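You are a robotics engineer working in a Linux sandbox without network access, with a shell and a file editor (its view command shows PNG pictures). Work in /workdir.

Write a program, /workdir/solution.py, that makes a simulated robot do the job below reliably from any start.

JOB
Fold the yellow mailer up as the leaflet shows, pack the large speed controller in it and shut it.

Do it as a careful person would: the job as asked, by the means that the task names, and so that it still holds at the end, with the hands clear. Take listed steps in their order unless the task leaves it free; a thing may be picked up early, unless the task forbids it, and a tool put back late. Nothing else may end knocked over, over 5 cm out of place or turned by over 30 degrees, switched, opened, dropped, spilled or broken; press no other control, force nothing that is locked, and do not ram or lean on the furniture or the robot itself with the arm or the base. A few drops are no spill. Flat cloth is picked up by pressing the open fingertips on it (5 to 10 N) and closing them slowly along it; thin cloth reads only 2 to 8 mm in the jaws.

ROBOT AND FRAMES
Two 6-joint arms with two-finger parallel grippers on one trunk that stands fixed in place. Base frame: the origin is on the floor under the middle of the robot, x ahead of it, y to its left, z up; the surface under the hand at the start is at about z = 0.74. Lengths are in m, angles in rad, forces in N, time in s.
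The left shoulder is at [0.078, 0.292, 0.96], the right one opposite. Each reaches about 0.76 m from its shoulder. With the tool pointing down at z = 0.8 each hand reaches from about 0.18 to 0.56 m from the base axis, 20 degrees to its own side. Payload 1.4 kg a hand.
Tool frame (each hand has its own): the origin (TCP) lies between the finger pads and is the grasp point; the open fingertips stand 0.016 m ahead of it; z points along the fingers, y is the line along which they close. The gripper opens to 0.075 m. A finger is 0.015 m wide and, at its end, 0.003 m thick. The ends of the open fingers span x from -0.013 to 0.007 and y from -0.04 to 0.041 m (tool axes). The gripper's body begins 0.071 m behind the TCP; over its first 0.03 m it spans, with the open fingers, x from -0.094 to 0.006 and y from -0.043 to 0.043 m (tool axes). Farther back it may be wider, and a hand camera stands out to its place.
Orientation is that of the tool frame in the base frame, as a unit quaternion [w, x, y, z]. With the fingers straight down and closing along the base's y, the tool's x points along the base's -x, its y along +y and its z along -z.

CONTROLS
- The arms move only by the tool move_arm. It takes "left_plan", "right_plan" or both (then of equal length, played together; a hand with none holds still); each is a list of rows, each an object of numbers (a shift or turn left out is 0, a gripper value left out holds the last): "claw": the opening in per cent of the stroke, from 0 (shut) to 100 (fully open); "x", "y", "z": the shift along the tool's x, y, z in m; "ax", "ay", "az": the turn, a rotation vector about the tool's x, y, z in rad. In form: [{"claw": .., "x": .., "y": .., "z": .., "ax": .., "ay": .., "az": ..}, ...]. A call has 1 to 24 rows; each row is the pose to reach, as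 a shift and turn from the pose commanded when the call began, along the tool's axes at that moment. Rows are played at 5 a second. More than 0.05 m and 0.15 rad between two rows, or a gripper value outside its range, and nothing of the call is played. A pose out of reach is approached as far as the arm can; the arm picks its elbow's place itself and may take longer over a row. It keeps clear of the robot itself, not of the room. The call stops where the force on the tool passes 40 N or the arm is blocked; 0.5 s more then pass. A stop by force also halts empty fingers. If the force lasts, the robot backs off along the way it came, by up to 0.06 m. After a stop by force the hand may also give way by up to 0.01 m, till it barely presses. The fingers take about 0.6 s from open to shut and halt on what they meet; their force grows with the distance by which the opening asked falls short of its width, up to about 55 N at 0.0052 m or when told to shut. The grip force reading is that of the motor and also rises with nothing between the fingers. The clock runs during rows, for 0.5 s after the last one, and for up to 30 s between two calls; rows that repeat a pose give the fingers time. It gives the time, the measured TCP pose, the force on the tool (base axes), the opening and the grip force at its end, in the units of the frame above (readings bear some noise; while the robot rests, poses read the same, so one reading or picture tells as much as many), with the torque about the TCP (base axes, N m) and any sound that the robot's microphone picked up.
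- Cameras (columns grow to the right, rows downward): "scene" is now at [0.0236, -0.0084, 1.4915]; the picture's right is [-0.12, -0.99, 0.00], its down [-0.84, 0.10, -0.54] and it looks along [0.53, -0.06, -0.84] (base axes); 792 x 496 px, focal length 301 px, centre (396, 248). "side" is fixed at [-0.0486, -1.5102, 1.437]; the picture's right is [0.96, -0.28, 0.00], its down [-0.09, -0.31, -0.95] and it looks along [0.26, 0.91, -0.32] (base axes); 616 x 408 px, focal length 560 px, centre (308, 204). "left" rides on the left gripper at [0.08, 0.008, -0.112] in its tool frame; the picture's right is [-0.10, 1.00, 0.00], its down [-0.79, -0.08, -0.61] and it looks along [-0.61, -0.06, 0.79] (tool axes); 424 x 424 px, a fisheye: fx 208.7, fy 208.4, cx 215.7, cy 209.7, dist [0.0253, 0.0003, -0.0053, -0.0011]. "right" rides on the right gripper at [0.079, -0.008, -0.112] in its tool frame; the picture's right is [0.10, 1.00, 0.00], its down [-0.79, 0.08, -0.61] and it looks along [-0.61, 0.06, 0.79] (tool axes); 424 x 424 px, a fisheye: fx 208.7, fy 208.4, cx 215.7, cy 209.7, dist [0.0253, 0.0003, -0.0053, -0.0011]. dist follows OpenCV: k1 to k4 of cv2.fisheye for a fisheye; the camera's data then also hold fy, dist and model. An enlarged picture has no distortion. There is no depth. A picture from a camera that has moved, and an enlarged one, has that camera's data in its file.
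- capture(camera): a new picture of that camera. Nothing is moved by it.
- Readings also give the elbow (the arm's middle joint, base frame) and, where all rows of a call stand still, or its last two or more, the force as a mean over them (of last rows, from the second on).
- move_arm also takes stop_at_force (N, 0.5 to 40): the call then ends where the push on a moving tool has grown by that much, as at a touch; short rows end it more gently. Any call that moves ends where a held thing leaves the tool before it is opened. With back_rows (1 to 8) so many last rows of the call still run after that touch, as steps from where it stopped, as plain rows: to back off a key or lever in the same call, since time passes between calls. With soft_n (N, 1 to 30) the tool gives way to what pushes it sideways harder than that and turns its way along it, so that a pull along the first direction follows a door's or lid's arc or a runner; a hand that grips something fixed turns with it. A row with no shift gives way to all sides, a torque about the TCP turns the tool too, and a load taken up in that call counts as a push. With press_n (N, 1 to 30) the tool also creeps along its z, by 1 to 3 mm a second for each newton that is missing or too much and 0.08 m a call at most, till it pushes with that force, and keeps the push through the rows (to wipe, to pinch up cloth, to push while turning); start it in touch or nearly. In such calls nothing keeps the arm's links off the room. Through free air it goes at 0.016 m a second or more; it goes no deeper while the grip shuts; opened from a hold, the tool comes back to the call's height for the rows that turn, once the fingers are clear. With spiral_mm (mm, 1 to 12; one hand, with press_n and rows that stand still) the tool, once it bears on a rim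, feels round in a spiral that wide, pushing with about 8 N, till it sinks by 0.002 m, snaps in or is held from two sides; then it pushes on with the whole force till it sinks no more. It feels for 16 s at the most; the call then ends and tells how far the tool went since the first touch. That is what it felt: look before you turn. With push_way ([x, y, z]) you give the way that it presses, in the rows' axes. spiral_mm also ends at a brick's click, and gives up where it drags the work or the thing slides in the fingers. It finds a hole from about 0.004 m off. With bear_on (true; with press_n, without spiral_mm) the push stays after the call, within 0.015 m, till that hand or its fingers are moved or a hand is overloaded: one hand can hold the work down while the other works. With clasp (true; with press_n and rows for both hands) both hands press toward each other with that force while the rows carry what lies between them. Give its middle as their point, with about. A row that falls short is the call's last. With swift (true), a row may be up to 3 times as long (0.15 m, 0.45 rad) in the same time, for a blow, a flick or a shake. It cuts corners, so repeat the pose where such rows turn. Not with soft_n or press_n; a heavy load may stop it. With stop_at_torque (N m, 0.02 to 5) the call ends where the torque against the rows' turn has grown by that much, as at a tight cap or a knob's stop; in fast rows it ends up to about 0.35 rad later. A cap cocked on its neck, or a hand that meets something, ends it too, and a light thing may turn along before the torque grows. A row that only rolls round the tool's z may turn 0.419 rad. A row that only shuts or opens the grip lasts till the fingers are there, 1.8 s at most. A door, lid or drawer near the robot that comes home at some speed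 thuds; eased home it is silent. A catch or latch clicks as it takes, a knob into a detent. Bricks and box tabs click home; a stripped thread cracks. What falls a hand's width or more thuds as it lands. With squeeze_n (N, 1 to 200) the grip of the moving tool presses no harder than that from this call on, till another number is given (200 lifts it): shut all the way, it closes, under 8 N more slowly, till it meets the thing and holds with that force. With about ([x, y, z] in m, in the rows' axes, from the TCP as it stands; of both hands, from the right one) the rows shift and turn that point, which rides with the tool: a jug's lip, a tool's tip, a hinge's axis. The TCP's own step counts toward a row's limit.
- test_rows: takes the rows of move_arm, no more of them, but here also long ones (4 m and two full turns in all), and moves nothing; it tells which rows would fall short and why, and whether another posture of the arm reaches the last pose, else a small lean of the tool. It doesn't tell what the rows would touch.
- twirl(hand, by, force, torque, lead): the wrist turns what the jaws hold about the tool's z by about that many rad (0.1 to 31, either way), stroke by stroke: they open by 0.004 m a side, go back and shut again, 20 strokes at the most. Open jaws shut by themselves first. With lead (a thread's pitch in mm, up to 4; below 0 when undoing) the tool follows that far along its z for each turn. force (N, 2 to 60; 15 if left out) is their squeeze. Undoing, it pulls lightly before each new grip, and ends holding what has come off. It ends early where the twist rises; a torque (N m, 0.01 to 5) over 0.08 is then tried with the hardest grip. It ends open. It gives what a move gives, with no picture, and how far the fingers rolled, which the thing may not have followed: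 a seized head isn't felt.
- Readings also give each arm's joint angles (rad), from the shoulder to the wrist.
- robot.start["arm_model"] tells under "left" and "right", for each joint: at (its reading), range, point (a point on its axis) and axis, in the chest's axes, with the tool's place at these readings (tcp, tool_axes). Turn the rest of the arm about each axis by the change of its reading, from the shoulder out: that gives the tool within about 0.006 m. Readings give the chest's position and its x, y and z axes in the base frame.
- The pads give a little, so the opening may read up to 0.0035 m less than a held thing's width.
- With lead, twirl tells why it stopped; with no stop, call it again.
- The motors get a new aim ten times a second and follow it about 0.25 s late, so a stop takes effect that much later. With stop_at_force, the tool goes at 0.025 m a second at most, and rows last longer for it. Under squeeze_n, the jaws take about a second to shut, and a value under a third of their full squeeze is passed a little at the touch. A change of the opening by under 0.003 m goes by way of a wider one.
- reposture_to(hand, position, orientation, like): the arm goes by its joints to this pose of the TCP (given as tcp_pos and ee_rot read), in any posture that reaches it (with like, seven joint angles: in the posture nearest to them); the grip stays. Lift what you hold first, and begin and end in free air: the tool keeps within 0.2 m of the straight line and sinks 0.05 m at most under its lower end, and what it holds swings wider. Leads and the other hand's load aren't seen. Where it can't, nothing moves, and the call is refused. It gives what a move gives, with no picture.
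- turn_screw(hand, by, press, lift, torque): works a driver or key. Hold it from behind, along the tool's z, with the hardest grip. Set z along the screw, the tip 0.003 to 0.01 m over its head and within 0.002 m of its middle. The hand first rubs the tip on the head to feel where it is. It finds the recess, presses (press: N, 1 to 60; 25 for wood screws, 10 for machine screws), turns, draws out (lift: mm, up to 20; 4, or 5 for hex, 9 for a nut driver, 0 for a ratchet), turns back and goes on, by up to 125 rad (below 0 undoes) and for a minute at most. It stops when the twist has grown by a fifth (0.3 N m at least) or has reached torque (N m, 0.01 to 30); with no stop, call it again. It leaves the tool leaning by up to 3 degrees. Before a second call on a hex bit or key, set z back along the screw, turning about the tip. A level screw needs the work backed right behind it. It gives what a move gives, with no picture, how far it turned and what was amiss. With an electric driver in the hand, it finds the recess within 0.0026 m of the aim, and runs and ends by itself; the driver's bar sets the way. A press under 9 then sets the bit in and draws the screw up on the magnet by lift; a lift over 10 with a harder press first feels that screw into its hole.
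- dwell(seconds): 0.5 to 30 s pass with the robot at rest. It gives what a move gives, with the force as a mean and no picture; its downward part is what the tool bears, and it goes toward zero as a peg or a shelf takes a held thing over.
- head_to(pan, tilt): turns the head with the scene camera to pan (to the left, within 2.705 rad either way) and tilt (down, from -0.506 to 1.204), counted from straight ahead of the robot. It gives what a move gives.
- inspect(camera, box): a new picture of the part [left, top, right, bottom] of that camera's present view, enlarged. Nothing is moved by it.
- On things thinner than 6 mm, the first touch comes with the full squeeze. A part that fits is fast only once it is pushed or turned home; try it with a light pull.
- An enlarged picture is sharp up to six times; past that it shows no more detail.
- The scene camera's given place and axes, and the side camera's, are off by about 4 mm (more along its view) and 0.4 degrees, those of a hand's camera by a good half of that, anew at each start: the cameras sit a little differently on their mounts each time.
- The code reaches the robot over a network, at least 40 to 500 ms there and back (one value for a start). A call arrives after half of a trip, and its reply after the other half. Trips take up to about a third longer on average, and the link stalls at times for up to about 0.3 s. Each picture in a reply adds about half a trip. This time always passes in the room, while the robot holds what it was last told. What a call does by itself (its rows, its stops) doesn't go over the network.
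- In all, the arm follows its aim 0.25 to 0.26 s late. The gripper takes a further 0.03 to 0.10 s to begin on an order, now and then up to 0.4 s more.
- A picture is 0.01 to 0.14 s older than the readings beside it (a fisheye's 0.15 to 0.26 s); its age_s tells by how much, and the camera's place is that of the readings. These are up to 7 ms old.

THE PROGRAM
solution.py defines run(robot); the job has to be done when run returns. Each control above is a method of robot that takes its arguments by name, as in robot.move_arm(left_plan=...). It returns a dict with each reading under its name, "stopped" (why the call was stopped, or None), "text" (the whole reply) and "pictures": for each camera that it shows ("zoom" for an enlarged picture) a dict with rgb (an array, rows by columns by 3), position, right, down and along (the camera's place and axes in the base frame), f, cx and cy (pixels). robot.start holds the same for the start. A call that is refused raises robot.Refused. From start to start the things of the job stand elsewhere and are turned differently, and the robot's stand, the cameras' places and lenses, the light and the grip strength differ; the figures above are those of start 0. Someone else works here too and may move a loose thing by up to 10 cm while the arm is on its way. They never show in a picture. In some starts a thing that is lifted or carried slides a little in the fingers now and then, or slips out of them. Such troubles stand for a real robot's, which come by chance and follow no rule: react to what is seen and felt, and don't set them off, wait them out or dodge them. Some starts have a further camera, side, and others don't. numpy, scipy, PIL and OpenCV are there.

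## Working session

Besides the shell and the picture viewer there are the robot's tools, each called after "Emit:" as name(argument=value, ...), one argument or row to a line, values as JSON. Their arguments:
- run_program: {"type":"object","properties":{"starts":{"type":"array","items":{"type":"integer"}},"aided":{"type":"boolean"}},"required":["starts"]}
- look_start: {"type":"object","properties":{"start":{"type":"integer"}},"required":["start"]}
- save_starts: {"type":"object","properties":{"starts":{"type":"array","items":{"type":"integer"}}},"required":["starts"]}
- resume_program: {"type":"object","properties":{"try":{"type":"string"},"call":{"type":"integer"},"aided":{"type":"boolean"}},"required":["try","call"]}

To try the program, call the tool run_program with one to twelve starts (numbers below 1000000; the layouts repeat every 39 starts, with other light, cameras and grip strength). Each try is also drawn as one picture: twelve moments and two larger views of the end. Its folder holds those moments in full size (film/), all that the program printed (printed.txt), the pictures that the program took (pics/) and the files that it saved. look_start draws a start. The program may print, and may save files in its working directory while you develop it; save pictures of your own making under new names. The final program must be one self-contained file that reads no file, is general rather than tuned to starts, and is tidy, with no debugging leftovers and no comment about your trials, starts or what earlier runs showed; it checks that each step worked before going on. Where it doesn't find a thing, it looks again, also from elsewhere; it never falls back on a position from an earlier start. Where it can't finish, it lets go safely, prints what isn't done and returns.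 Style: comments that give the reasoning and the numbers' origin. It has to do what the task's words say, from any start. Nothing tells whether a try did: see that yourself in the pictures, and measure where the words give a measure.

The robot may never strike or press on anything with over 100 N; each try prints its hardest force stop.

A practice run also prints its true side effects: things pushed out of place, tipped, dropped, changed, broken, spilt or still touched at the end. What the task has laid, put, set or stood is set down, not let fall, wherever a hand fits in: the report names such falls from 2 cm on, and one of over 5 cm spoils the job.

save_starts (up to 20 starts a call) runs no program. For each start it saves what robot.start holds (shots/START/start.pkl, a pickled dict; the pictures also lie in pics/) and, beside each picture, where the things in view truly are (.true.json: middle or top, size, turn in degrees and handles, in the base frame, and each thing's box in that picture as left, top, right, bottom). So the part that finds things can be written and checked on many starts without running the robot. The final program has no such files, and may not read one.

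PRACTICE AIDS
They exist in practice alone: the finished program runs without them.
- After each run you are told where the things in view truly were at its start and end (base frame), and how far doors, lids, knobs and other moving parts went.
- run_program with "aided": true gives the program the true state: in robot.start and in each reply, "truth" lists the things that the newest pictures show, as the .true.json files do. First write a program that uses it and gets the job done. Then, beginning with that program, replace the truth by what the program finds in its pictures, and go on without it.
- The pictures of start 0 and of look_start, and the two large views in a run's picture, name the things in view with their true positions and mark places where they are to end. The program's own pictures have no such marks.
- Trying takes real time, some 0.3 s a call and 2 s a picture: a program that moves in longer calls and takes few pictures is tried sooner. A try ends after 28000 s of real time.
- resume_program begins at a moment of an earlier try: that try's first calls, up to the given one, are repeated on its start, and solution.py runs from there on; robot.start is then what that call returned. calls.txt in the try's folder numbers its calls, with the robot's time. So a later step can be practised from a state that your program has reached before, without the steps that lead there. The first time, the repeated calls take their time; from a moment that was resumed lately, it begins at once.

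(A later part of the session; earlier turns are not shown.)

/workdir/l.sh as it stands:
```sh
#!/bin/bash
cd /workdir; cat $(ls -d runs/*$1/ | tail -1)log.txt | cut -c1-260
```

Emit:
resume_program(
  try="009_start28",
  call=37,
  aided=true,
)

```text
start 28: the program ran to its end; ended at 334 s after 55 calls; force stops 0; side effects: none; picture: runs/023_start28/film.png
truly, at the start (base frame, m): yellow mailer middle [0.406, 0.127, 0.741], turned -70.0 degrees; large speed controller middle [0.524, -0.156, 0.758], turned 98.0 degrees; yellow mailer inside top [0.41, 0.128, 0.743], turned -70.0 degrees; blue plug middle [0.372, -0.531, 0.746], turned -180.0 degrees; orange plug middle [0.317, -0.531, 0.746], turned -180.0 degrees; blue lead middle [0.375, -0.415, 0.743]; orange lead middle [0.32, -0.415, 0.743]; red plug middle [0.262, -0.529, 0.746], turned -180.0 degrees; red lead middle [0.265, -0.415, 0.743]; yellow mailer left front ear middle [0.299, 0.197, 0.741], turned to -0.0 degrees (shut 90.0, open 0.0); yellow mailer left outer wall middle [0.369, 0.23, 0.741], turned to -0.0 degrees (shut 90.0, open 0.0); yellow mailer front wall middle [0.333, 0.1, 0.741], turned to 0.0 degrees (shut 90.0, open 0.0); blue plug middle [0.372, -0.298, 0.746], turned 0.0 degrees; yellow mailer left wall top middle [0.359, 0.258, 0.741], turned to -0.0 degrees (shut 90.0, open 0.0); orange plug middle [0.317, -0.298, 0.746], turned 0.0 degrees; yellow mailer left inner wall middle [0.349, 0.285, 0.741], turned to -0.0 degrees (shut 90.0, open 0.0)
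truly, at the end (base frame, m): yellow mailer middle [0.343, 0.078, 0.741], turned -83.0 degrees; large speed controller middle [0.524, -0.156, 0.758], turned 98.0 degrees; yellow mailer inside top [0.347, 0.079, 0.743], turned -83.0 degrees; yellow mailer back wall middle [0.42, 0.088, 0.742], turned to 0.0 degrees (shut 90.0, open 0.0); yellow mailer right back ear middle [0.431, -0.014, 0.742], turned to 0.3 degrees (shut 90.0, open 0.0); yellow mailer right outer wall middle [0.356, -0.031, 0.742], turned to 0.0 degrees (shut 90.0, open 0.0); yellow mailer lid middle [0.496, 0.097, 0.742], turned to 0.0 degrees (shut 90.0, open 0.0); yellow mailer front wall middle [0.266, 0.069, 0.742], turned to 0.2 degrees (shut 90.0, open 0.0); yellow mailer right wall top middle [0.359, -0.061, 0.742], turned to 0.0 degrees (shut 90.0, open 0.0); yellow mailer right front ear middle [0.277, -0.018, 0.762], turned to 68.5 degrees (shut 90.0, open 0.0); yellow mailer left back ear middle [0.407, 0.189, 0.742], turned to 0.4 degrees (shut 90.0, open 0.0); yellow mailer right lid wing middle [0.508, 0.006, 0.742], turned to 0.0 degrees (shut 90.0, open 0.0); yellow mailer left outer wall middle [0.33, 0.187, 0.742], turned to 0.0 degrees (shut 90.0, open 0.0); yellow mailer right inner wall middle [0.363, -0.089, 0.742], turned to -0.0 degrees (shut 90.0, open 0.0); yellow mailer left lid wing middle [0.486, 0.187, 0.742], turned to 0.2 degrees (shut 90.0, open 0.0); yellow mailer left wall top middle [0.326, 0.217, 0.742], turned to -0.0 degrees (shut 90.0, open 0.0)
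truly, parts that move: yellow mailer left front ear turns from 90 (shut) to 0 (open) degrees: -0 at the start, -0 to 0.3 on the way, 0.3 at the end; yellow mailer left outer wall turns from 90 (shut) to 0 (open) degrees: -0 at the start, -0 to 1 on the way, 0 at the end; yellow mailer front wall turns from 90 (shut) to 0 (open) degrees: 0 at the start, 0 to 0.2 on the way, 0.2 at the end; yellow mailer left wall top turns from 90 (shut) to 0 (open) degrees: -0 at the start, -0 to -0 on the way, -0 at the end; yellow mailer left inner wall turns from 90 (shut) to 0 (open) degrees: -0 at the start, -0 to -0 on the way, -0 at the end; yellow mailer right front ear turns from 90 (shut) to 0 (open) degrees: 0 at the start, 0 to 117.6 on the way, 68.5 at the end; yellow mailer right outer wall turns from 90 (shut) to 0 (open) degrees: 0 at the start, 0 to 0.2 on the way, 0 at the end; yellow mailer right wall top turns from 90 (shut) to 0 (open) degrees: 0 at the start, 0 to 0 on the way, 0 at the end
```

```bash
cd /workdir; ./l.sh | tail -n +9 | sed 's/L\[-9[^ ]* //'
```

```text
CHECKPOINT ear call 54 t 108.7
55 held 0 R[72.6,-71.3,28.5]f[3,-3,1] m[0,0,2] -1 t0 rfe=110
56 back L[-8.9,-74.1,6.9]f[0,-2,15] R[116.6,-71.4,6.0]f[-1,-4,2] m[0,0,2] -1 t0 rfe=56
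57 held 0 R[69.6,-71.9,31.7]f[2,-3,1] m[0,0,2] -1 t0 rfe=113
58 back R[116.0,-71.2,5.3]f[-1,-4,2] m[0,0,2] -1 t0 rfe=60
59 held 0 L[-8.9,-74.1,6.8]f[0,-2,15] R[69.0,-71.2,33.2]f[2,-2,2] m[0,0,2] -1 t0 rfe=113
60 back R[116.0,-70.9,6.5]f[0,-3,2] m[0,0,2] -1 t0 rfe=62
62 held 5 L[-8.8,-74.2,6.9]f[-1,0,15] R[69.0,-71.5,31.2]f[2,-3,1] m[0,0,2] -1 t0 rfe=116
63 back R[116.9,-71.7,8.0]f[-1,-4,2] m[0,0,2] -1 t0 rfe=67
65 held 15 R[70.5,-71.8,30.8]f[2,-4,2] m[0,0,2] -1 t0 rfe=115
66 back R[116.4,-70.1,4.3]f[-1,-3,2] m[0,0,2] -1 t0 rfe=68
68 held 30 R[68.6,-71.5,32.4]f[2,-2,1] m[0,0,2] -1 t0 rfe=118
69 back L[-8.9,-73.7,6.9]f[0,-1,15] R[116.8,-70.8,6.3]f[-1,-3,2] m[0,0,2] -1 t0 rfe=69
72 held 60 L[-8.9,-73.7,6.9]f[-1,0,14] R[70.1,-73.3,32.8]f[2,-3,1] m[0,0,2] -1 t0 rfe=117
73 back R[115.6,-70.7,6.8]f[-1,-5,3] m[0,0,2] -1 t0 rfe=69
74  R[115.6,-70.7,6.8]f[-1,-5,3] m[0,0,2] -1 t0 rfe=69
80 press L[1.9,21.9,4.7]f[-3,-3,13]w75 m[-9,-3,1] -2 t0 rfe=69
81 moved L[-11.8,40.3,6.5]f[-6,0,12]w74 m[-22,1,1] 20 t0 lbe=0.4 rfe=69
82 off L[-8.8,21.0,15.2]f[-1,1,-2]w75 m[-20,-1,1] 20 t0 lbe=0.4 rfe=69
85 press L[0.6,22.8,4.9]f[-2,1,22]w75 m[-20,-1,1] 20 t0 lbe=0.4 rfe=69
86 moved L[36.0,19.5,7.1]f[8,-1,16]w74 m[-2,-11,1] -19 t0 lO=1.0 lbe=0.4 rfe=68
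87 off L[1.5,14.8,18.4]f[0,-1,-2]w75 m[-7,-10,1] -19 t0 lbe=0.4 rfe=68
90 press L[2.8,20.6,4.7]f[5,2,5]w75 m[-7,-10,1] -19 t0 lbe=0.4 rfe=68
91 moved m[-29,-17,1] 7 t0 lbe=0.4 rfe=68
92 off L[-8.4,22.8,15.2]f[-1,0,-2]w75 m[-28,-17,1] 7 t0 lbe=0.4 rfe=68
```

```bash
cd /workdir; ls; ls src dev tools exp runs; wc -l src/* dev/* tools/*.py; cat b.sh l.sh
```

```text
__pycache__
b.sh
dev
exp
l.sh
pics
runs
shots
solution.py
src
start0
tools
view
dev:
dev.py

exp:
base0.py
cal6.pkl
e1.py
e2.py
keep.pkl
keepAB.pkl
keepout.py
keepout2.py
keepout3.py
kin.py
vis0.py

runs:
003_start0
004_start15
005_start15
006_start15
006_start28
006_start32
007_start15
008_start15
009_start28
010_start28
011_start28
012_start28
013_start28
014_start28
015_start28
016_start28
017_start28
018_start28
019_start28
020_start28
021_start28
022_start28
023_start28

src:
10_core.py
20_vision.py
30_mailer.py
40_job.py

tools:
cal6.py
cal6b.py
cal6c.py
dry.py
geom.py
lib.py
load6.py
montage.py
outline.py
reach.py
rect.py
show.py
tops.py
  310 src/10_core.py
  186 src/20_vision.py
   42 src/30_mailer.py
   79 src/40_job.py
   81 dev/dev.py
   16 tools/cal6.py
   38 tools/cal6b.py
   29 tools/cal6c.py
   46 tools/dry.py
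   25 tools/geom.py
    5 tools/lib.py
   12 tools/load6.py
   15 tools/montage.py
   27 tools/outline.py
   16 tools/reach.py
   13 tools/rect.py
   11 tools/show.py
   12 tools/tops.py
  963 total
#!/bin/bash
# build a development solution.py; the experiment comes on stdin
cd /workdir; cat src/*.py dev/dev.py - > solution.py; python3 -m py_compile solution.py
#!/bin/bash
cd /workdir; cat $(ls -d runs/*$1/ | tail -1)log.txt | cut -c1-260
```

```bash
cd /workdir; cat src/10_core.py
```

```text
"""Fold the yellow roll-end mailer, pack the speed controller in it and shut it."""
import cv2
import numpy as np
from scipy.ndimage import gaussian_filter1d
from scipy.optimize import least_squares
from scipy.spatial.transform import Rotation

MM = 1e-3
TABLE = 0.74            # height of the table top, from the robot's description
HANDS = ("left", "right")
X, Y, Z = np.eye(3)


class Failed(Exception):
    """A step that could not be done; the text says which."""


# ---------------------------------------------------------------- geometry

def unit(v):
    v = np.asarray(v, float)
    return v / (np.linalg.norm(v, axis=-1, keepdims=True) + 1e-12)


def skew(a):
    return np.array([[0, -a[2], a[1]], [a[2], 0, -a[0]], [-a[1], a[0], 0]])


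def rot(vector):
    """Rotation matrix of a rotation vector."""
    return cv2.Rodrigues(np.asarray(vector, float))[0]


def rotvec(matrix):
    return Rotation.from_matrix(matrix).as_rotvec()


def turn(axis, degrees):
    return rot(np.asarray(axis) * np.radians(degrees))


def from_quaternion(q):
    return Rotation.from_quat([q[1], q[2], q[3], q[0]]).as_matrix()


def wrap(degrees):
    return (degrees + 180) % 360 - 180


# ---------------------------------------------------------------- one arm

JOINTS = [0, 1, 3, 4, 5, 6]             # the third of the seven readings is a dummy
TIP = np.array([0, 0, 16 * MM])         # the fingertips' end in the tool frame
# Joint servo stiffness (N m/rad): the wrist is much softer than the rest.
STIFFNESS = np.array([80., 80, 80, 10, 10, 10])
# How far (rad) a joint trails its command through friction, going up and going down.
# These are typical readings; each arm refines them from its own.
TRAIL = np.array([[6., 23, 15, 24, 20, 17], [-6, -26, -22, -26, -20, -17]]) * MM
WRIST_LAG = np.array([0, 0, 0, 0.4, 0.4, 0.4])  # rows by which a joint lags behind the others
# Typical difference between a joint and its motor's reading: sag per N m of weight,
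# wind-up per rad of trail, and play (rad).  Calibration adds what differs from these.
SAG = np.array([0, 1, 1, 15, 15, 15]) * MM
WIND_UP = -np.array([0.1, 0.08, 0.05, 0.15, 0.15, 0.15])
PLAY = -np.array([2.3, 0, 0, 1, 1.5, 2.5]) * MM
PLAY_TRAIL = np.array([2.5, 2.5, 2.5, 5, 5, 5]) * MM
MIN_ELBOW = 0.55        # the elbow is straight at 0.24 rad, and the arm erratic near there


def winding(trail):
    """The trail that counts for wind-up: in the wrist, only a fifth of what exceeds friction."""
    return trail - np.repeat([0, 0.8], 3) * (trail - np.clip(trail, -0.03, 0.03))


class Arm:
    """Kinematics of one arm and a learnt correction from its readings to its true pose.

    Poses are those of the fingertips' end.  "Joints" without more said are free of
    wind-up and play: what the motors would read if they pushed neither way.
    """

    def __init__(self, start, name):
        self.name = name
        model = start["arm_model"][name]
        axes, origin = np.array(start["chest axes"]).T, np.array(start["chest position"])
        self.q0 = np.array(model["at"])[JOINTS]
        self.limits = np.array(model["range"])[JOINTS] + [0.07, -0.07]  # room for the lead
        self.limits[2, 0] = MIN_ELBOW
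        self.points = np.array(model["point"])[JOINTS] @ axes.T + origin
        self.axes = unit(np.array(model["axis"])[JOINTS] @ axes.T)
        self.R0 = rot(rotvec(axes @ np.array(model["tool_axes"]).T))
        self.p0 = axes @ np.array(model["tcp"]) + origin + self.R0 @ TIP
        camera = Picture(start["pictures"][name])
        self.mount = self.R0.T @ (camera.p - self.p0), self.R0.T @ camera.R
        self.reading = self.q0.copy()
        self.command = self.q0.copy()
        self.trail = TRAIL.copy()
        self.claw = 100.0
        self.width = start[name + "_width"]
        self.force = np.zeros(3)
        self.sightings = []
        self.errors = np.zeros(self.error_terms(self.q0, np.zeros(6))[2].shape[1])
        self.goal = Goal(*self.pose())

    def chain(self, q):
        """Nominal tip pose, Jacobian and joint places at the joint angles q."""
        R, t = np.eye(3), np.zeros(3)
        axes, points = np.empty((6, 3)), np.empty((6, 3))
        for i in range(6):
            axes[i], points[i] = R @ self.axes[i], R @ self.points[i] + t
            R = R @ rot(self.axes[i] * (q[i] - self.q0[i]))
            t = points[i] - R @ self.points[i]
        p = R @ self.p0 + t
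        return p, R @ self.R0, np.vstack([np.cross(axes, p - points).T, axes.T]), points

    def error_terms(self, q, trail):
        """The expected pose at readings q, and how each unknown error would shift it.

        Columns are scaled to the size that each error may have: the camera's mount (six
        columns, which move the camera alone), the joints' zeros, the arm's foot, the two
        long links, and the joints' sag, wind-up and play.
        """
        p, R, J, at = self.chain(q)
        masses = ((1.5, (at[1] + at[2]) / 2), (1.0, (at[2] + at[3]) / 2), (0.45, at[4]),
                  (0.4, at[5]), (0.7, p + R @ [-0.044, 0, -0.105]))     # kg, rough guesses
        weight = np.zeros(6)
        for link, (mass, place) in enumerate(masses, start=2):
            moments = np.cross(place - at[:link], -9.81 * mass * Z)
            weight[:link] += np.sum(moments * J[3:, :link].T, axis=1)
        play, trail = np.tanh(trail / PLAY_TRAIL), winding(trail)
        shift = J @ (SAG * weight + WIND_UP * trail + PLAY * play)
        nil = np.zeros((3, 3))
        terms = np.hstack([
            np.block([[R * 2.2 * MM, skew(R @ self.mount[0]) @ R * 0.004], [nil, R * 0.004]]),
            J * [0.015, 0.015, 0.015, 0.04, 0.04, 0.04],
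            np.block([[np.eye(3) * 0.01, -skew(p - at[0]) * 0.01], [nil, np.eye(3) * 0.01]]),
            np.vstack([np.diff(at[1:4], axis=0).T * 0.005, nil[:, :2]]),
            J * weight * SAG * 0.5, J * trail * 0.05, J * play * PLAY * 0.5])
        return p + shift[:3], rot(shift[3:]) @ R, terms, J

    def true_pose(self, q, trail=np.zeros(6)):
        p, R, terms, J = self.error_terms(q, trail)
        shift = terms[:, 6:] @ self.errors[6:]
        return p + shift[:3], rot(shift[3:]) @ R, J

    def pose(self):
        """Where the fingertips are now."""
        return self.true_pose(self.reading, self.command - self.reading)[:2]

    def camera_pose(self):
        p, R, terms, _ = self.error_terms(self.reading, self.command - self.reading)
        shift = terms @ self.errors
        R = rot(shift[3:]) @ R
        return p + shift[:3] + R @ self.mount[0], R @ self.mount[1]

    def slack(self, trail):
        """By how much the joints differ from their readings at this trail."""
        return ((WIND_UP + 0.05 * self.errors[-12:-6]) * winding(trail)
                + PLAY * (1 + 0.5 * self.errors[-6:]) * np.tanh(trail / PLAY_TRAIL))

    def joints(self):
        return self.reading + self.slack(self.command - self.reading)

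    def learn(self, camera_p, camera_R):
        """Refine the errors with one measured pose of the hand's camera (ridge regression)."""
        p, R, terms, _ = self.error_terms(self.reading, self.command - self.reading)
        seen_R = camera_R @ self.mount[1].T
        miss = np.r_[camera_p - seen_R @ self.mount[0] - p, rotvec(seen_R @ R.T)]
        scale = 1 / np.repeat([0.6 * MM, 0.003], 3)     # scatter that the model leaves
        self.sightings.append((terms * scale[:, None], miss * scale))
        A, b = (np.concatenate(part) for part in zip(*self.sightings))
        self.errors = np.linalg.solve(A.T @ A + np.eye(A.shape[1]), A.T @ b)

    def solve(self, p, R, seed):
        """Joints that truly put the tips at (p, R), or None where there are none."""
        q = np.array(seed)
        for _ in range(30):
            now_p, now_R, J = self.true_pose(q)
            miss = np.r_[p - now_p, rotvec(R @ now_R.T)]
            step = np.linalg.solve(J.T @ J + 1e-6 * np.eye(6), J.T @ miss)
            q += step * min(1, 0.4 / (np.abs(step).max() + 1e-12))
            if np.abs(miss).max() < 5e-4:
                inside = np.all(q > self.limits[:, 0]) and np.all(q < self.limits[:, 1])
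                return q if inside else None
            q[2] = max(q[2], 0.35)
        return None


class Goal:
    """A pose for the fingertips, with the claw's opening (%) and a force (N) to exert."""

    def __init__(self, p, R, claw=None, push=(0, 0, 0)):
        self.p, self.R, self.claw, self.push = np.array(p, float), R, claw, np.array(push, float)

    def but(self, shift=(0, 0, 0), **changes):
        fields = dict(p=self.p + shift, R=self.R, claw=self.claw, push=self.push)
        return Goal(**{**fields, **changes})

    def toward(self, other, part):
        return Goal(self.p + part * (other.p - self.p),
                    rot(part * rotvec(other.R @ self.R.T)) @ self.R, other.claw,
                    self.push + part * (other.push - self.push))


# ---------------------------------------------------------------- both arms in motion

class Motion:
    """Plays paths of the fingertips, leading each joint by its friction."""

    def __init__(self, robot):
        self.robot = robot
        self.arms = {name: Arm(robot.start, name) for name in HANDS}
        self.options = {}

    def move(self, speed=60, **paths):
        """Take each named hand along straight lines through its goals, at speed mm/s.

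        The paths of two hands have equally many goals and keep step.
        """
        paths = {h: [path] if isinstance(path, Goal) else path for h, path in paths.items()}
        last = {h: self.arms[h].goal for h in paths}
        seed = {h: self.arms[h].joints() for h in paths}
        tracks = {h: [] for h in paths}
        for goals in zip(*paths.values()):
            goals = dict(zip(paths, goals))
            # A turn counts as the way of a point 100 mm from the tips; rows last 0.2 s.
            rows = max(max(np.linalg.norm(g.p - last[h].p) / (0.2 * speed * MM),
                           np.linalg.norm(rotvec(g.R @ last[h].R.T)) / min(0.002 * speed, 0.12))
                       for h, g in goals.items())
            rows = max(1, int(np.ceil(rows - 0.1)))
            for h, goal in goals.items():
                for row in range(1, rows + 1):
                    between = last[h].toward(goal, row / rows)
                    seed[h] = self.arms[h].solve(between.p, between.R, seed[h])
                    if seed[h] is None:
                        raise Failed(f"the {h} hand cannot reach {between.p.round(3).tolist()}")
                    tracks[h].append((seed[h], between))
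            last = goals
        self.follow(tracks)

    def swing(self, **goals):
        """Take hands through free air to their goals, joint by joint."""
        ends = {h: self.arms[h].solve(g.p, g.R, self.arms[h].joints()) for h, g in goals.items()}
        for h, end in ends.items():
            if end is None:
                raise Failed(f"the {h} hand cannot reach {goals[h].p.round(3).tolist()}")
        now = {h: self.arms[h].joints() for h in goals}
        rows = 3 + int(max(np.linalg.norm(ends[h] - now[h]) for h in goals) / 0.16)
        parts = (1 - np.cos(np.pi * np.arange(1, rows + 1) / rows)) / 2
        self.follow({h: [(now[h] + part * (ends[h] - now[h]), goals[h]) for part in parts]
                     for h in goals})

    def follow(self, tracks):
        """Turn joint tracks into commands that allow for friction and force, and play them."""
        plans = {}
        for h, track in tracks.items():
            arm = self.arms[h]
            # A first row takes up the slack; the last step is eased out and then held.
            track = [(arm.joints(), arm.goal.but(claw=track[0][1].claw))] + track
            track.insert(-1, (0.25 * track[-2][0] + 0.75 * track[-1][0], track[-1][1]))
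            rates = np.gradient([q for q, _ in track], axis=0)
            ways = np.clip(rates / 0.0005, -1, 1)
            rates[[0, -1]] = 0
            plans[h] = []
            for (q, goal), way, rate in zip(track, ways, rates):
                lead = np.where(way > 0, arm.trail[0], -arm.trail[1]) * way
                lead += arm.chain(q)[2][:3].T @ goal.push / STIFFNESS
                plans[h].append((q + lead - arm.slack(lead) + WRIST_LAG * rate, goal.claw))
            plans[h].append(plans[h][-1])
            arm.goal = track[-1][1]
        count = len(next(iter(plans.values())))
        for part in np.array_split(np.arange(count), -(-count // 24)):
            self.play({h: [plan[i] for i in part] for h, plan in plans.items()})

    def play(self, plans, **options):
        """One call of move_arm with rows given as (commanded joints, claw)."""
        calls = {}
        for h, plan in plans.items():
            arm = self.arms[h]
            p0, R0 = arm.chain(arm.command)[:2]
            calls[h + "_plan"] = rows = []
            for q, claw in plan:
                p, R = arm.chain(q)[:2]
                step = np.r_[R0.T @ (p - R @ TIP - p0) + TIP, rotvec(R0.T @ R)]
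                rows.append(dict(zip(("x", "y", "z", "ax", "ay", "az"), map(float, step))))
                if claw is not None and claw != arm.claw:
                    rows[-1]["claw"] = arm.claw = float(claw)
                # Swift rows may turn by over 0.15 rad, which a change of lead can need.
                if np.linalg.norm(rotvec(arm.chain(arm.command)[1].T @ R)) > 0.145 or \
                        np.linalg.norm(arm.chain(arm.command)[0] - p) > 0.045:
                    options["swift"] = True
                arm.command = q
        reply = self.robot.move_arm(**calls, **options, **self.options)
        self.options = {}
        self.read(reply)
        if reply["stopped"] or "out of reach" in reply["text"]:
            for h in plans:
                arm = self.arms[h]
                arm.command = arm.reading.copy()
                arm.goal = Goal(*arm.pose())
            raise Failed(reply["stopped"] or "a hand fell short")

    def read(self, reply):
        for h, arm in self.arms.items():
            # The TCP's place is given ten times finer than the joint angles: use both.
            q = np.array(reply[h + "_joint angles"])[JOINTS]
            p, R, J, _ = arm.chain(q)
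            miss = np.array(reply[h + "_tcp_pos"]) + R @ TIP - p
            arm.reading = q + J[:3].T @ np.linalg.solve(J[:3] @ J[:3].T + 0.01 * np.eye(3), miss)
            arm.width = reply[h + "_width"]
            arm.force = np.array(reply[h + "_contact_force"])
```

```bash
cd /workdir; cat src/20_vision.py src/30_mailer.py
```

```text
# ---------------------------------------------------------------- pictures

class Picture:
    """A picture with its camera: place p, axes R (columns right, down, along) and lens."""

    def __init__(self, data):
        self.rgb = np.asarray(data["rgb"], np.float32)
        self.p = np.array(data["position"], float)
        self.R = rot(rotvec(np.column_stack([data["right"], data["down"], data["along"]])))
        self.focal = np.array([data["f"], data.get("fy", data["f"])])
        self.centre = np.array([data["cx"], data["cy"]]) - 0.5     # pixel centres are whole
        self.dist = data["dist"] if data.get("model") == "fisheye" else None
        self.size = np.array(self.rgb.shape[1::-1])

    def project(self, points, nudge=None):
        """Pixels of base-frame points; nudge shifts and turns the camera first."""
        p, R = (self.p, self.R) if nudge is None else (self.p + nudge[:3], rot(nudge[3:]) @ self.R)
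        local = (np.asarray(points) - p) @ R
        across, depth = local[..., :2], local[..., 2:]
        if self.dist is None:
            return self.centre + self.focal * across / np.maximum(depth, 1e-3)
        radius = np.linalg.norm(across, axis=-1, keepdims=True) + 1e-12
        angle = np.arctan2(radius, depth)
        bent = angle * np.polyval([*self.dist[::-1], 1], np.minimum(angle, 1.4) ** 2)
        return self.centre + self.focal * across * bent / radius

    def on_plane(self, pixels, height):
        """Where the rays of a pinhole picture's pixels meet a level plane."""
        flat = (np.asarray(pixels, float) - self.centre) / self.focal
        rays = np.concatenate([flat, np.ones_like(flat[..., :1])], axis=-1) @ self.R.T
        return self.p + rays * (height - self.p[2]) / rays[..., 2:]

    def sample(self, pixels, image=None):
        """Colours at a grid of pixels; black outside the picture."""
        return cv2.remap(self.rgb if image is None else image, pixels.astype(np.float32), None,
                         cv2.INTER_LINEAR)

    def nudge(self, nudge):
        self.p, self.R = self.p + nudge[:3], rot(nudge[3:]) @ self.R


def is_yellow(rgb):
    """Card is far poorer in blue than the beige table, under any of the room's lights."""
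    r, g, b = np.moveaxis(rgb, -1, 0)
    return (g - b > 0.33 * r) & (g > 0.55 * r) & (g < 1.02 * r) & (r > 35)


# ---------------------------------------------------------------- the flat blank

# The mailer's frame: origin on the table under the middle of its floor, x toward its right
# wall, y toward the lid, z up; in mm.  Half of the outline, measured on an enlarged picture.
CARD = 3.0
HALF_OUTLINE = [
    (0, -93.7), (5.3, -95), (9.3, -99), (10.7, -104.4), (80, -104.4), (80, -102.8),
    (102.5, -100.8), (126.9, -86.9), (126.9, -58.7), (123.2, -55), (80, -55), (80, -51.5),
    (83.3, -51.5), (89, -52.9), (136.3, -52.9), (136.3, -48.6), (143.1, -48.6), (193.7, -45.7),
    (193.7, -10.5), (196.2, -8.5), (196.2, 8.5), (193.7, 10.5), (193.7, 45.7), (143.1, 48.6),
    (136.3, 48.6), (136.3, 52.9), (89, 52.9), (83.3, 51.5), (80, 51.5), (80, 55), (123.2, 55),
    (126.9, 58.7), (126.9, 86.9), (102.5, 100.8), (80, 102.8), (80, 104.4), (72.4, 104.4),
    (72.4, 108), (80, 109), (87, 112.3), (94, 117.6), (101.5, 125.8), (109.3, 136.9),
    (115.8, 149.3), (115.8, 182.5), (72.4, 198), (72.4, 204.3), (67.3, 204.3), (67.3, 229.5),
    (65.5, 238), (60.7, 245.3), (53.8, 249.9), (45.2, 251.5)]
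OUTLINE = np.array(HALF_OUTLINE + [(-x, y) for x, y in HALF_OUTLINE[:0:-1]], np.float32)


class Place:
    """Where the mailer's floor lies on the table: base-frame x, y (m) and turn (degrees)."""

    def __init__(self, x, y, yaw):
        self.x, self.y, self.yaw = x, y, yaw
        self.origin, self.R = np.array([x, y, TABLE]), turn(Z, yaw)

    def to_base(self, points):
        return np.asarray(points) * MM @ self.R.T + self.origin

    def to_mailer(self, points):
        return (np.asarray(points) - self.origin) @ self.R / MM


def outline_samples():
    """Points on the flat blank's upper edge that border on open table, and their normals."""
    points, normals = [], []
    for a, b in zip(OUTLINE, np.roll(OUTLINE, -1, axis=0)):
        length, along = np.linalg.norm(b - a), unit(b - a)
        out = np.array([along[1], -along[0]])
        for s in np.linspace(2.5, length - 2.5, int(length / 3)) if length > 6 else ():
            p = a + s * along
            on_tab = abs(p[0]) > 190 and abs(p[1]) < 13
            if not on_tab and all(cv2.pointPolygonTest(OUTLINE, tuple(p + out * d), False) < 0
                                  for d in (1, 3, 6, 9)):
                points.append([*p, CARD])
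                normals.append([*out, 0])
    return np.array(points), np.array(normals)


RIM_POINTS, RIM_NORMALS = outline_samples()


def top_view(picture, cell, height=TABLE):
    """The table seen from above: rows run along the base's x, columns along its y."""
    xs, ys = np.arange(-0.1, 1.0, cell), np.arange(-0.7, 0.8, cell)
    grid = np.stack([*np.meshgrid(xs, ys, indexing="ij"), np.full((len(xs), len(ys)), height)], -1)
    return picture.sample(picture.project(grid)), grid


def search_blank(picture):
    """Best match of the blank's outline with the yellow on the table, and its share."""
    cell, half = 5, 60
    view, grid = top_view(picture, cell * MM)
    yellow = is_yellow(view).astype(np.float32)
    best = (-1, None)
    for yaw in range(-180, 180, 3):
        shape = np.zeros((2 * half + 1,) * 2, np.uint8)
        corners = OUTLINE @ turn(Z, yaw)[:2, :2].T / cell + half
        cv2.fillPoly(shape, [np.round(corners[:, ::-1] * 16).astype(np.int32)], 1, shift=4)
        # Yellow counts for a match inside the outline, and against it just outside.
        pattern = 2 * shape.astype(np.float32) - cv2.dilate(shape, np.ones((9, 9), np.uint8))
        _, score, _, (col, row) = cv2.minMaxLoc(cv2.matchTemplate(yellow, pattern, cv2.TM_CCORR))
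        if score / shape.sum() > best[0]:
            best = score / shape.sum(), Place(*grid[row + half, col + half, :2], yaw)
    return best


def find_rim(picture, place, reach):
    """Look across the expected outline, reach pixels each way, for yellow giving way to table.

    Gives which samples were found, their pixels and the directions looked along.
    """
    pixels = picture.project(place.to_base(RIM_POINTS))
    along = picture.project(place.to_base(RIM_POINTS + 0.1 * np.cross(Z, RIM_NORMALS))) - pixels
    out = unit(np.column_stack([-along[:, 1], along[:, 0]]))
    steps = np.arange(-reach - 4, reach + 4.1, 0.5)
    r, g, b = np.moveaxis(picture.sample(pixels[:, None] + steps[:, None] * out[:, None]), -1, 0)
    beige = (r[:, -1] > 60) & (g[:, -1] - b[:, -1] < 0.3 * r[:, -1])
    if beige.sum() < 10:
        return np.zeros(len(pixels), bool), pixels, out
    # This mix of green and blue is nil on the table and on anything dark.
    yellow = g - np.median(g[beige, -1] / (b[beige, -1] + 1)) * b
    share = yellow / (r + 8)
    drop = -gaussian_filter1d(yellow, 2, axis=1, order=1)
    fits = ((np.roll(share, 7, 1) > 0.22) & (np.roll(share, -7, 1) < 0.15)
            & (np.roll(r, -7, 1) > 0.5 * np.roll(r, 7, 1)))
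    at = 8 + (drop * fits)[:, 8:-8].argmax(axis=1)
    rows = np.arange(len(at))
    before, peak, after = (drop[rows, at + i] for i in (-1, 0, 1))
    found = fits[rows, at] & (peak > 1.5) & (peak >= before) & (peak >= after)
    fine = np.clip(0.5 * (before - after) / (before - 2 * peak + after - 1e-9), -1, 1)
    return found, pixels + (steps[at] + 0.5 * fine)[:, None] * out, out


def fit_camera(picture, place, reaches):
    """Correct a hand camera's pose from the flat blank; gives how many samples agree."""
    points = place.to_base(RIM_POINTS)
    for reach in reaches:
        found, pixels, out = find_rim(picture, place, reach)

        def misses(nudge):
            off = np.sum((picture.project(points, nudge) - pixels) * out, axis=1)[found]
            return np.r_[off, nudge * reach * [5, 5, 5, 1, 1, 1]]
        fit = least_squares(misses, np.zeros(6), loss="cauchy", f_scale=reach / 8)
        picture.nudge(fit.x)
    return int(np.sum(np.abs(fit.fun[:-6]) < 0.7))


def fit_blank(picture, place, reaches, free_camera=False):
    """Refine the flat blank's place in a scene picture; gives it and the share that agrees.

    With free_camera, the blank's known size and shape also correct the camera's pose, within
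    its stated error of 4 mm and 0.4 degrees.
    """
    doubt = np.repeat([5 * MM, 0.007], 3) * free_camera
    given = picture.p, picture.R
    x = np.r_[place.x, place.y, place.yaw, np.zeros(6)]
    for reach in reaches:
        found, pixels, out = find_rim(picture, place, reach)
        picture.p, picture.R = given

        def misses(x):
            seen = picture.project(Place(*x[:3]).to_base(RIM_POINTS), x[3:] * doubt)
            return np.r_[np.sum((seen - pixels) * out, axis=1)[found], np.tile(x[3:] * 0.1, 25)]
        fit = least_squares(misses, x, loss="cauchy", f_scale=max(reach / 8, 0.5), x_scale="jac")
        x, place = fit.x, Place(*fit.x[:3])
        picture.nudge(x[3:] * doubt)
    return place, np.sum(np.abs(fit.fun[:-150]) < 1) / len(found)


# ---------------------------------------------------------------- the folding mailer

def panel_table():
    """Each panel's parent, its direction and hinge distance from the middle, and its shape."""
    def both_x(half):
        return half + [(-x, y) for x, y in half[::-1]]

    def both_y(half):
        return half + [(x, -y) for x, y in half[::-1]]
    panels = {
        "floor": (None, Y, 0, both_x([(83.3, -51.5), (83.3, 51.5)])),
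        "front": ("floor", -Y, 51.5, both_x([(5.3, -95), (10.7, -104.4), (80, -104.4),
                                             (80, -51.5)])),
        "back": ("floor", Y, 51.5, both_x([(80, 51.5), (80, 104.4)])),
        "lid": ("back", Y, 104.4, both_x([(72.2, 104.4), (72.2, 204)])),
        "flap": ("lid", Y, 204, both_x([(67.3, 204), *HALF_OUTLINE[-5:]]))}
    ear = [(80, 55), (123.2, 55), (126.9, 58.7), (126.9, 86.9), (102.5, 100.8), (80, 102.8)]
    for side, s in (("left", -1), ("right", 1)):
        for name, parent, hinge, shape in (
                ("front ear", "front", 80, [(x, -y) for x, y in ear[::-1]]),
                ("back ear", "back", 80, ear),
                ("outer", "floor", 83.3, both_y([(83.3, -51.5), (89, -52.9), (136.3, -52.9)])),
                ("top", side + " outer", 136.3, both_y([(136.3, -48.6), (143.1, -48.6)])),
                ("inner", side + " top", 143.1, both_y([(143.1, -48.6), (193.7, -45.7)])),
                ("wing", "lid", 72.2, HALF_OUTLINE[-15:-6])):
            panels[f"{side} {name}"] = parent, s * X, hinge, [(s * x, y) for x, y in shape[::s]]
    return panels


PANELS = panel_table()


def panel_frames(angles):
    """For each panel the (R, t) that takes its flat points to where the folds put them."""
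    frames = {}
    for name, (parent, out, hinge, _) in PANELS.items():
        R, t = frames.get(parent, (np.eye(3), np.zeros(3)))
        fold, pivot = turn(np.cross(out, Z), angles.get(name, 0)), out * hinge + Z * CARD / 2
        frames[name] = R @ fold, t + R @ (pivot - fold @ pivot)
    return frames
```

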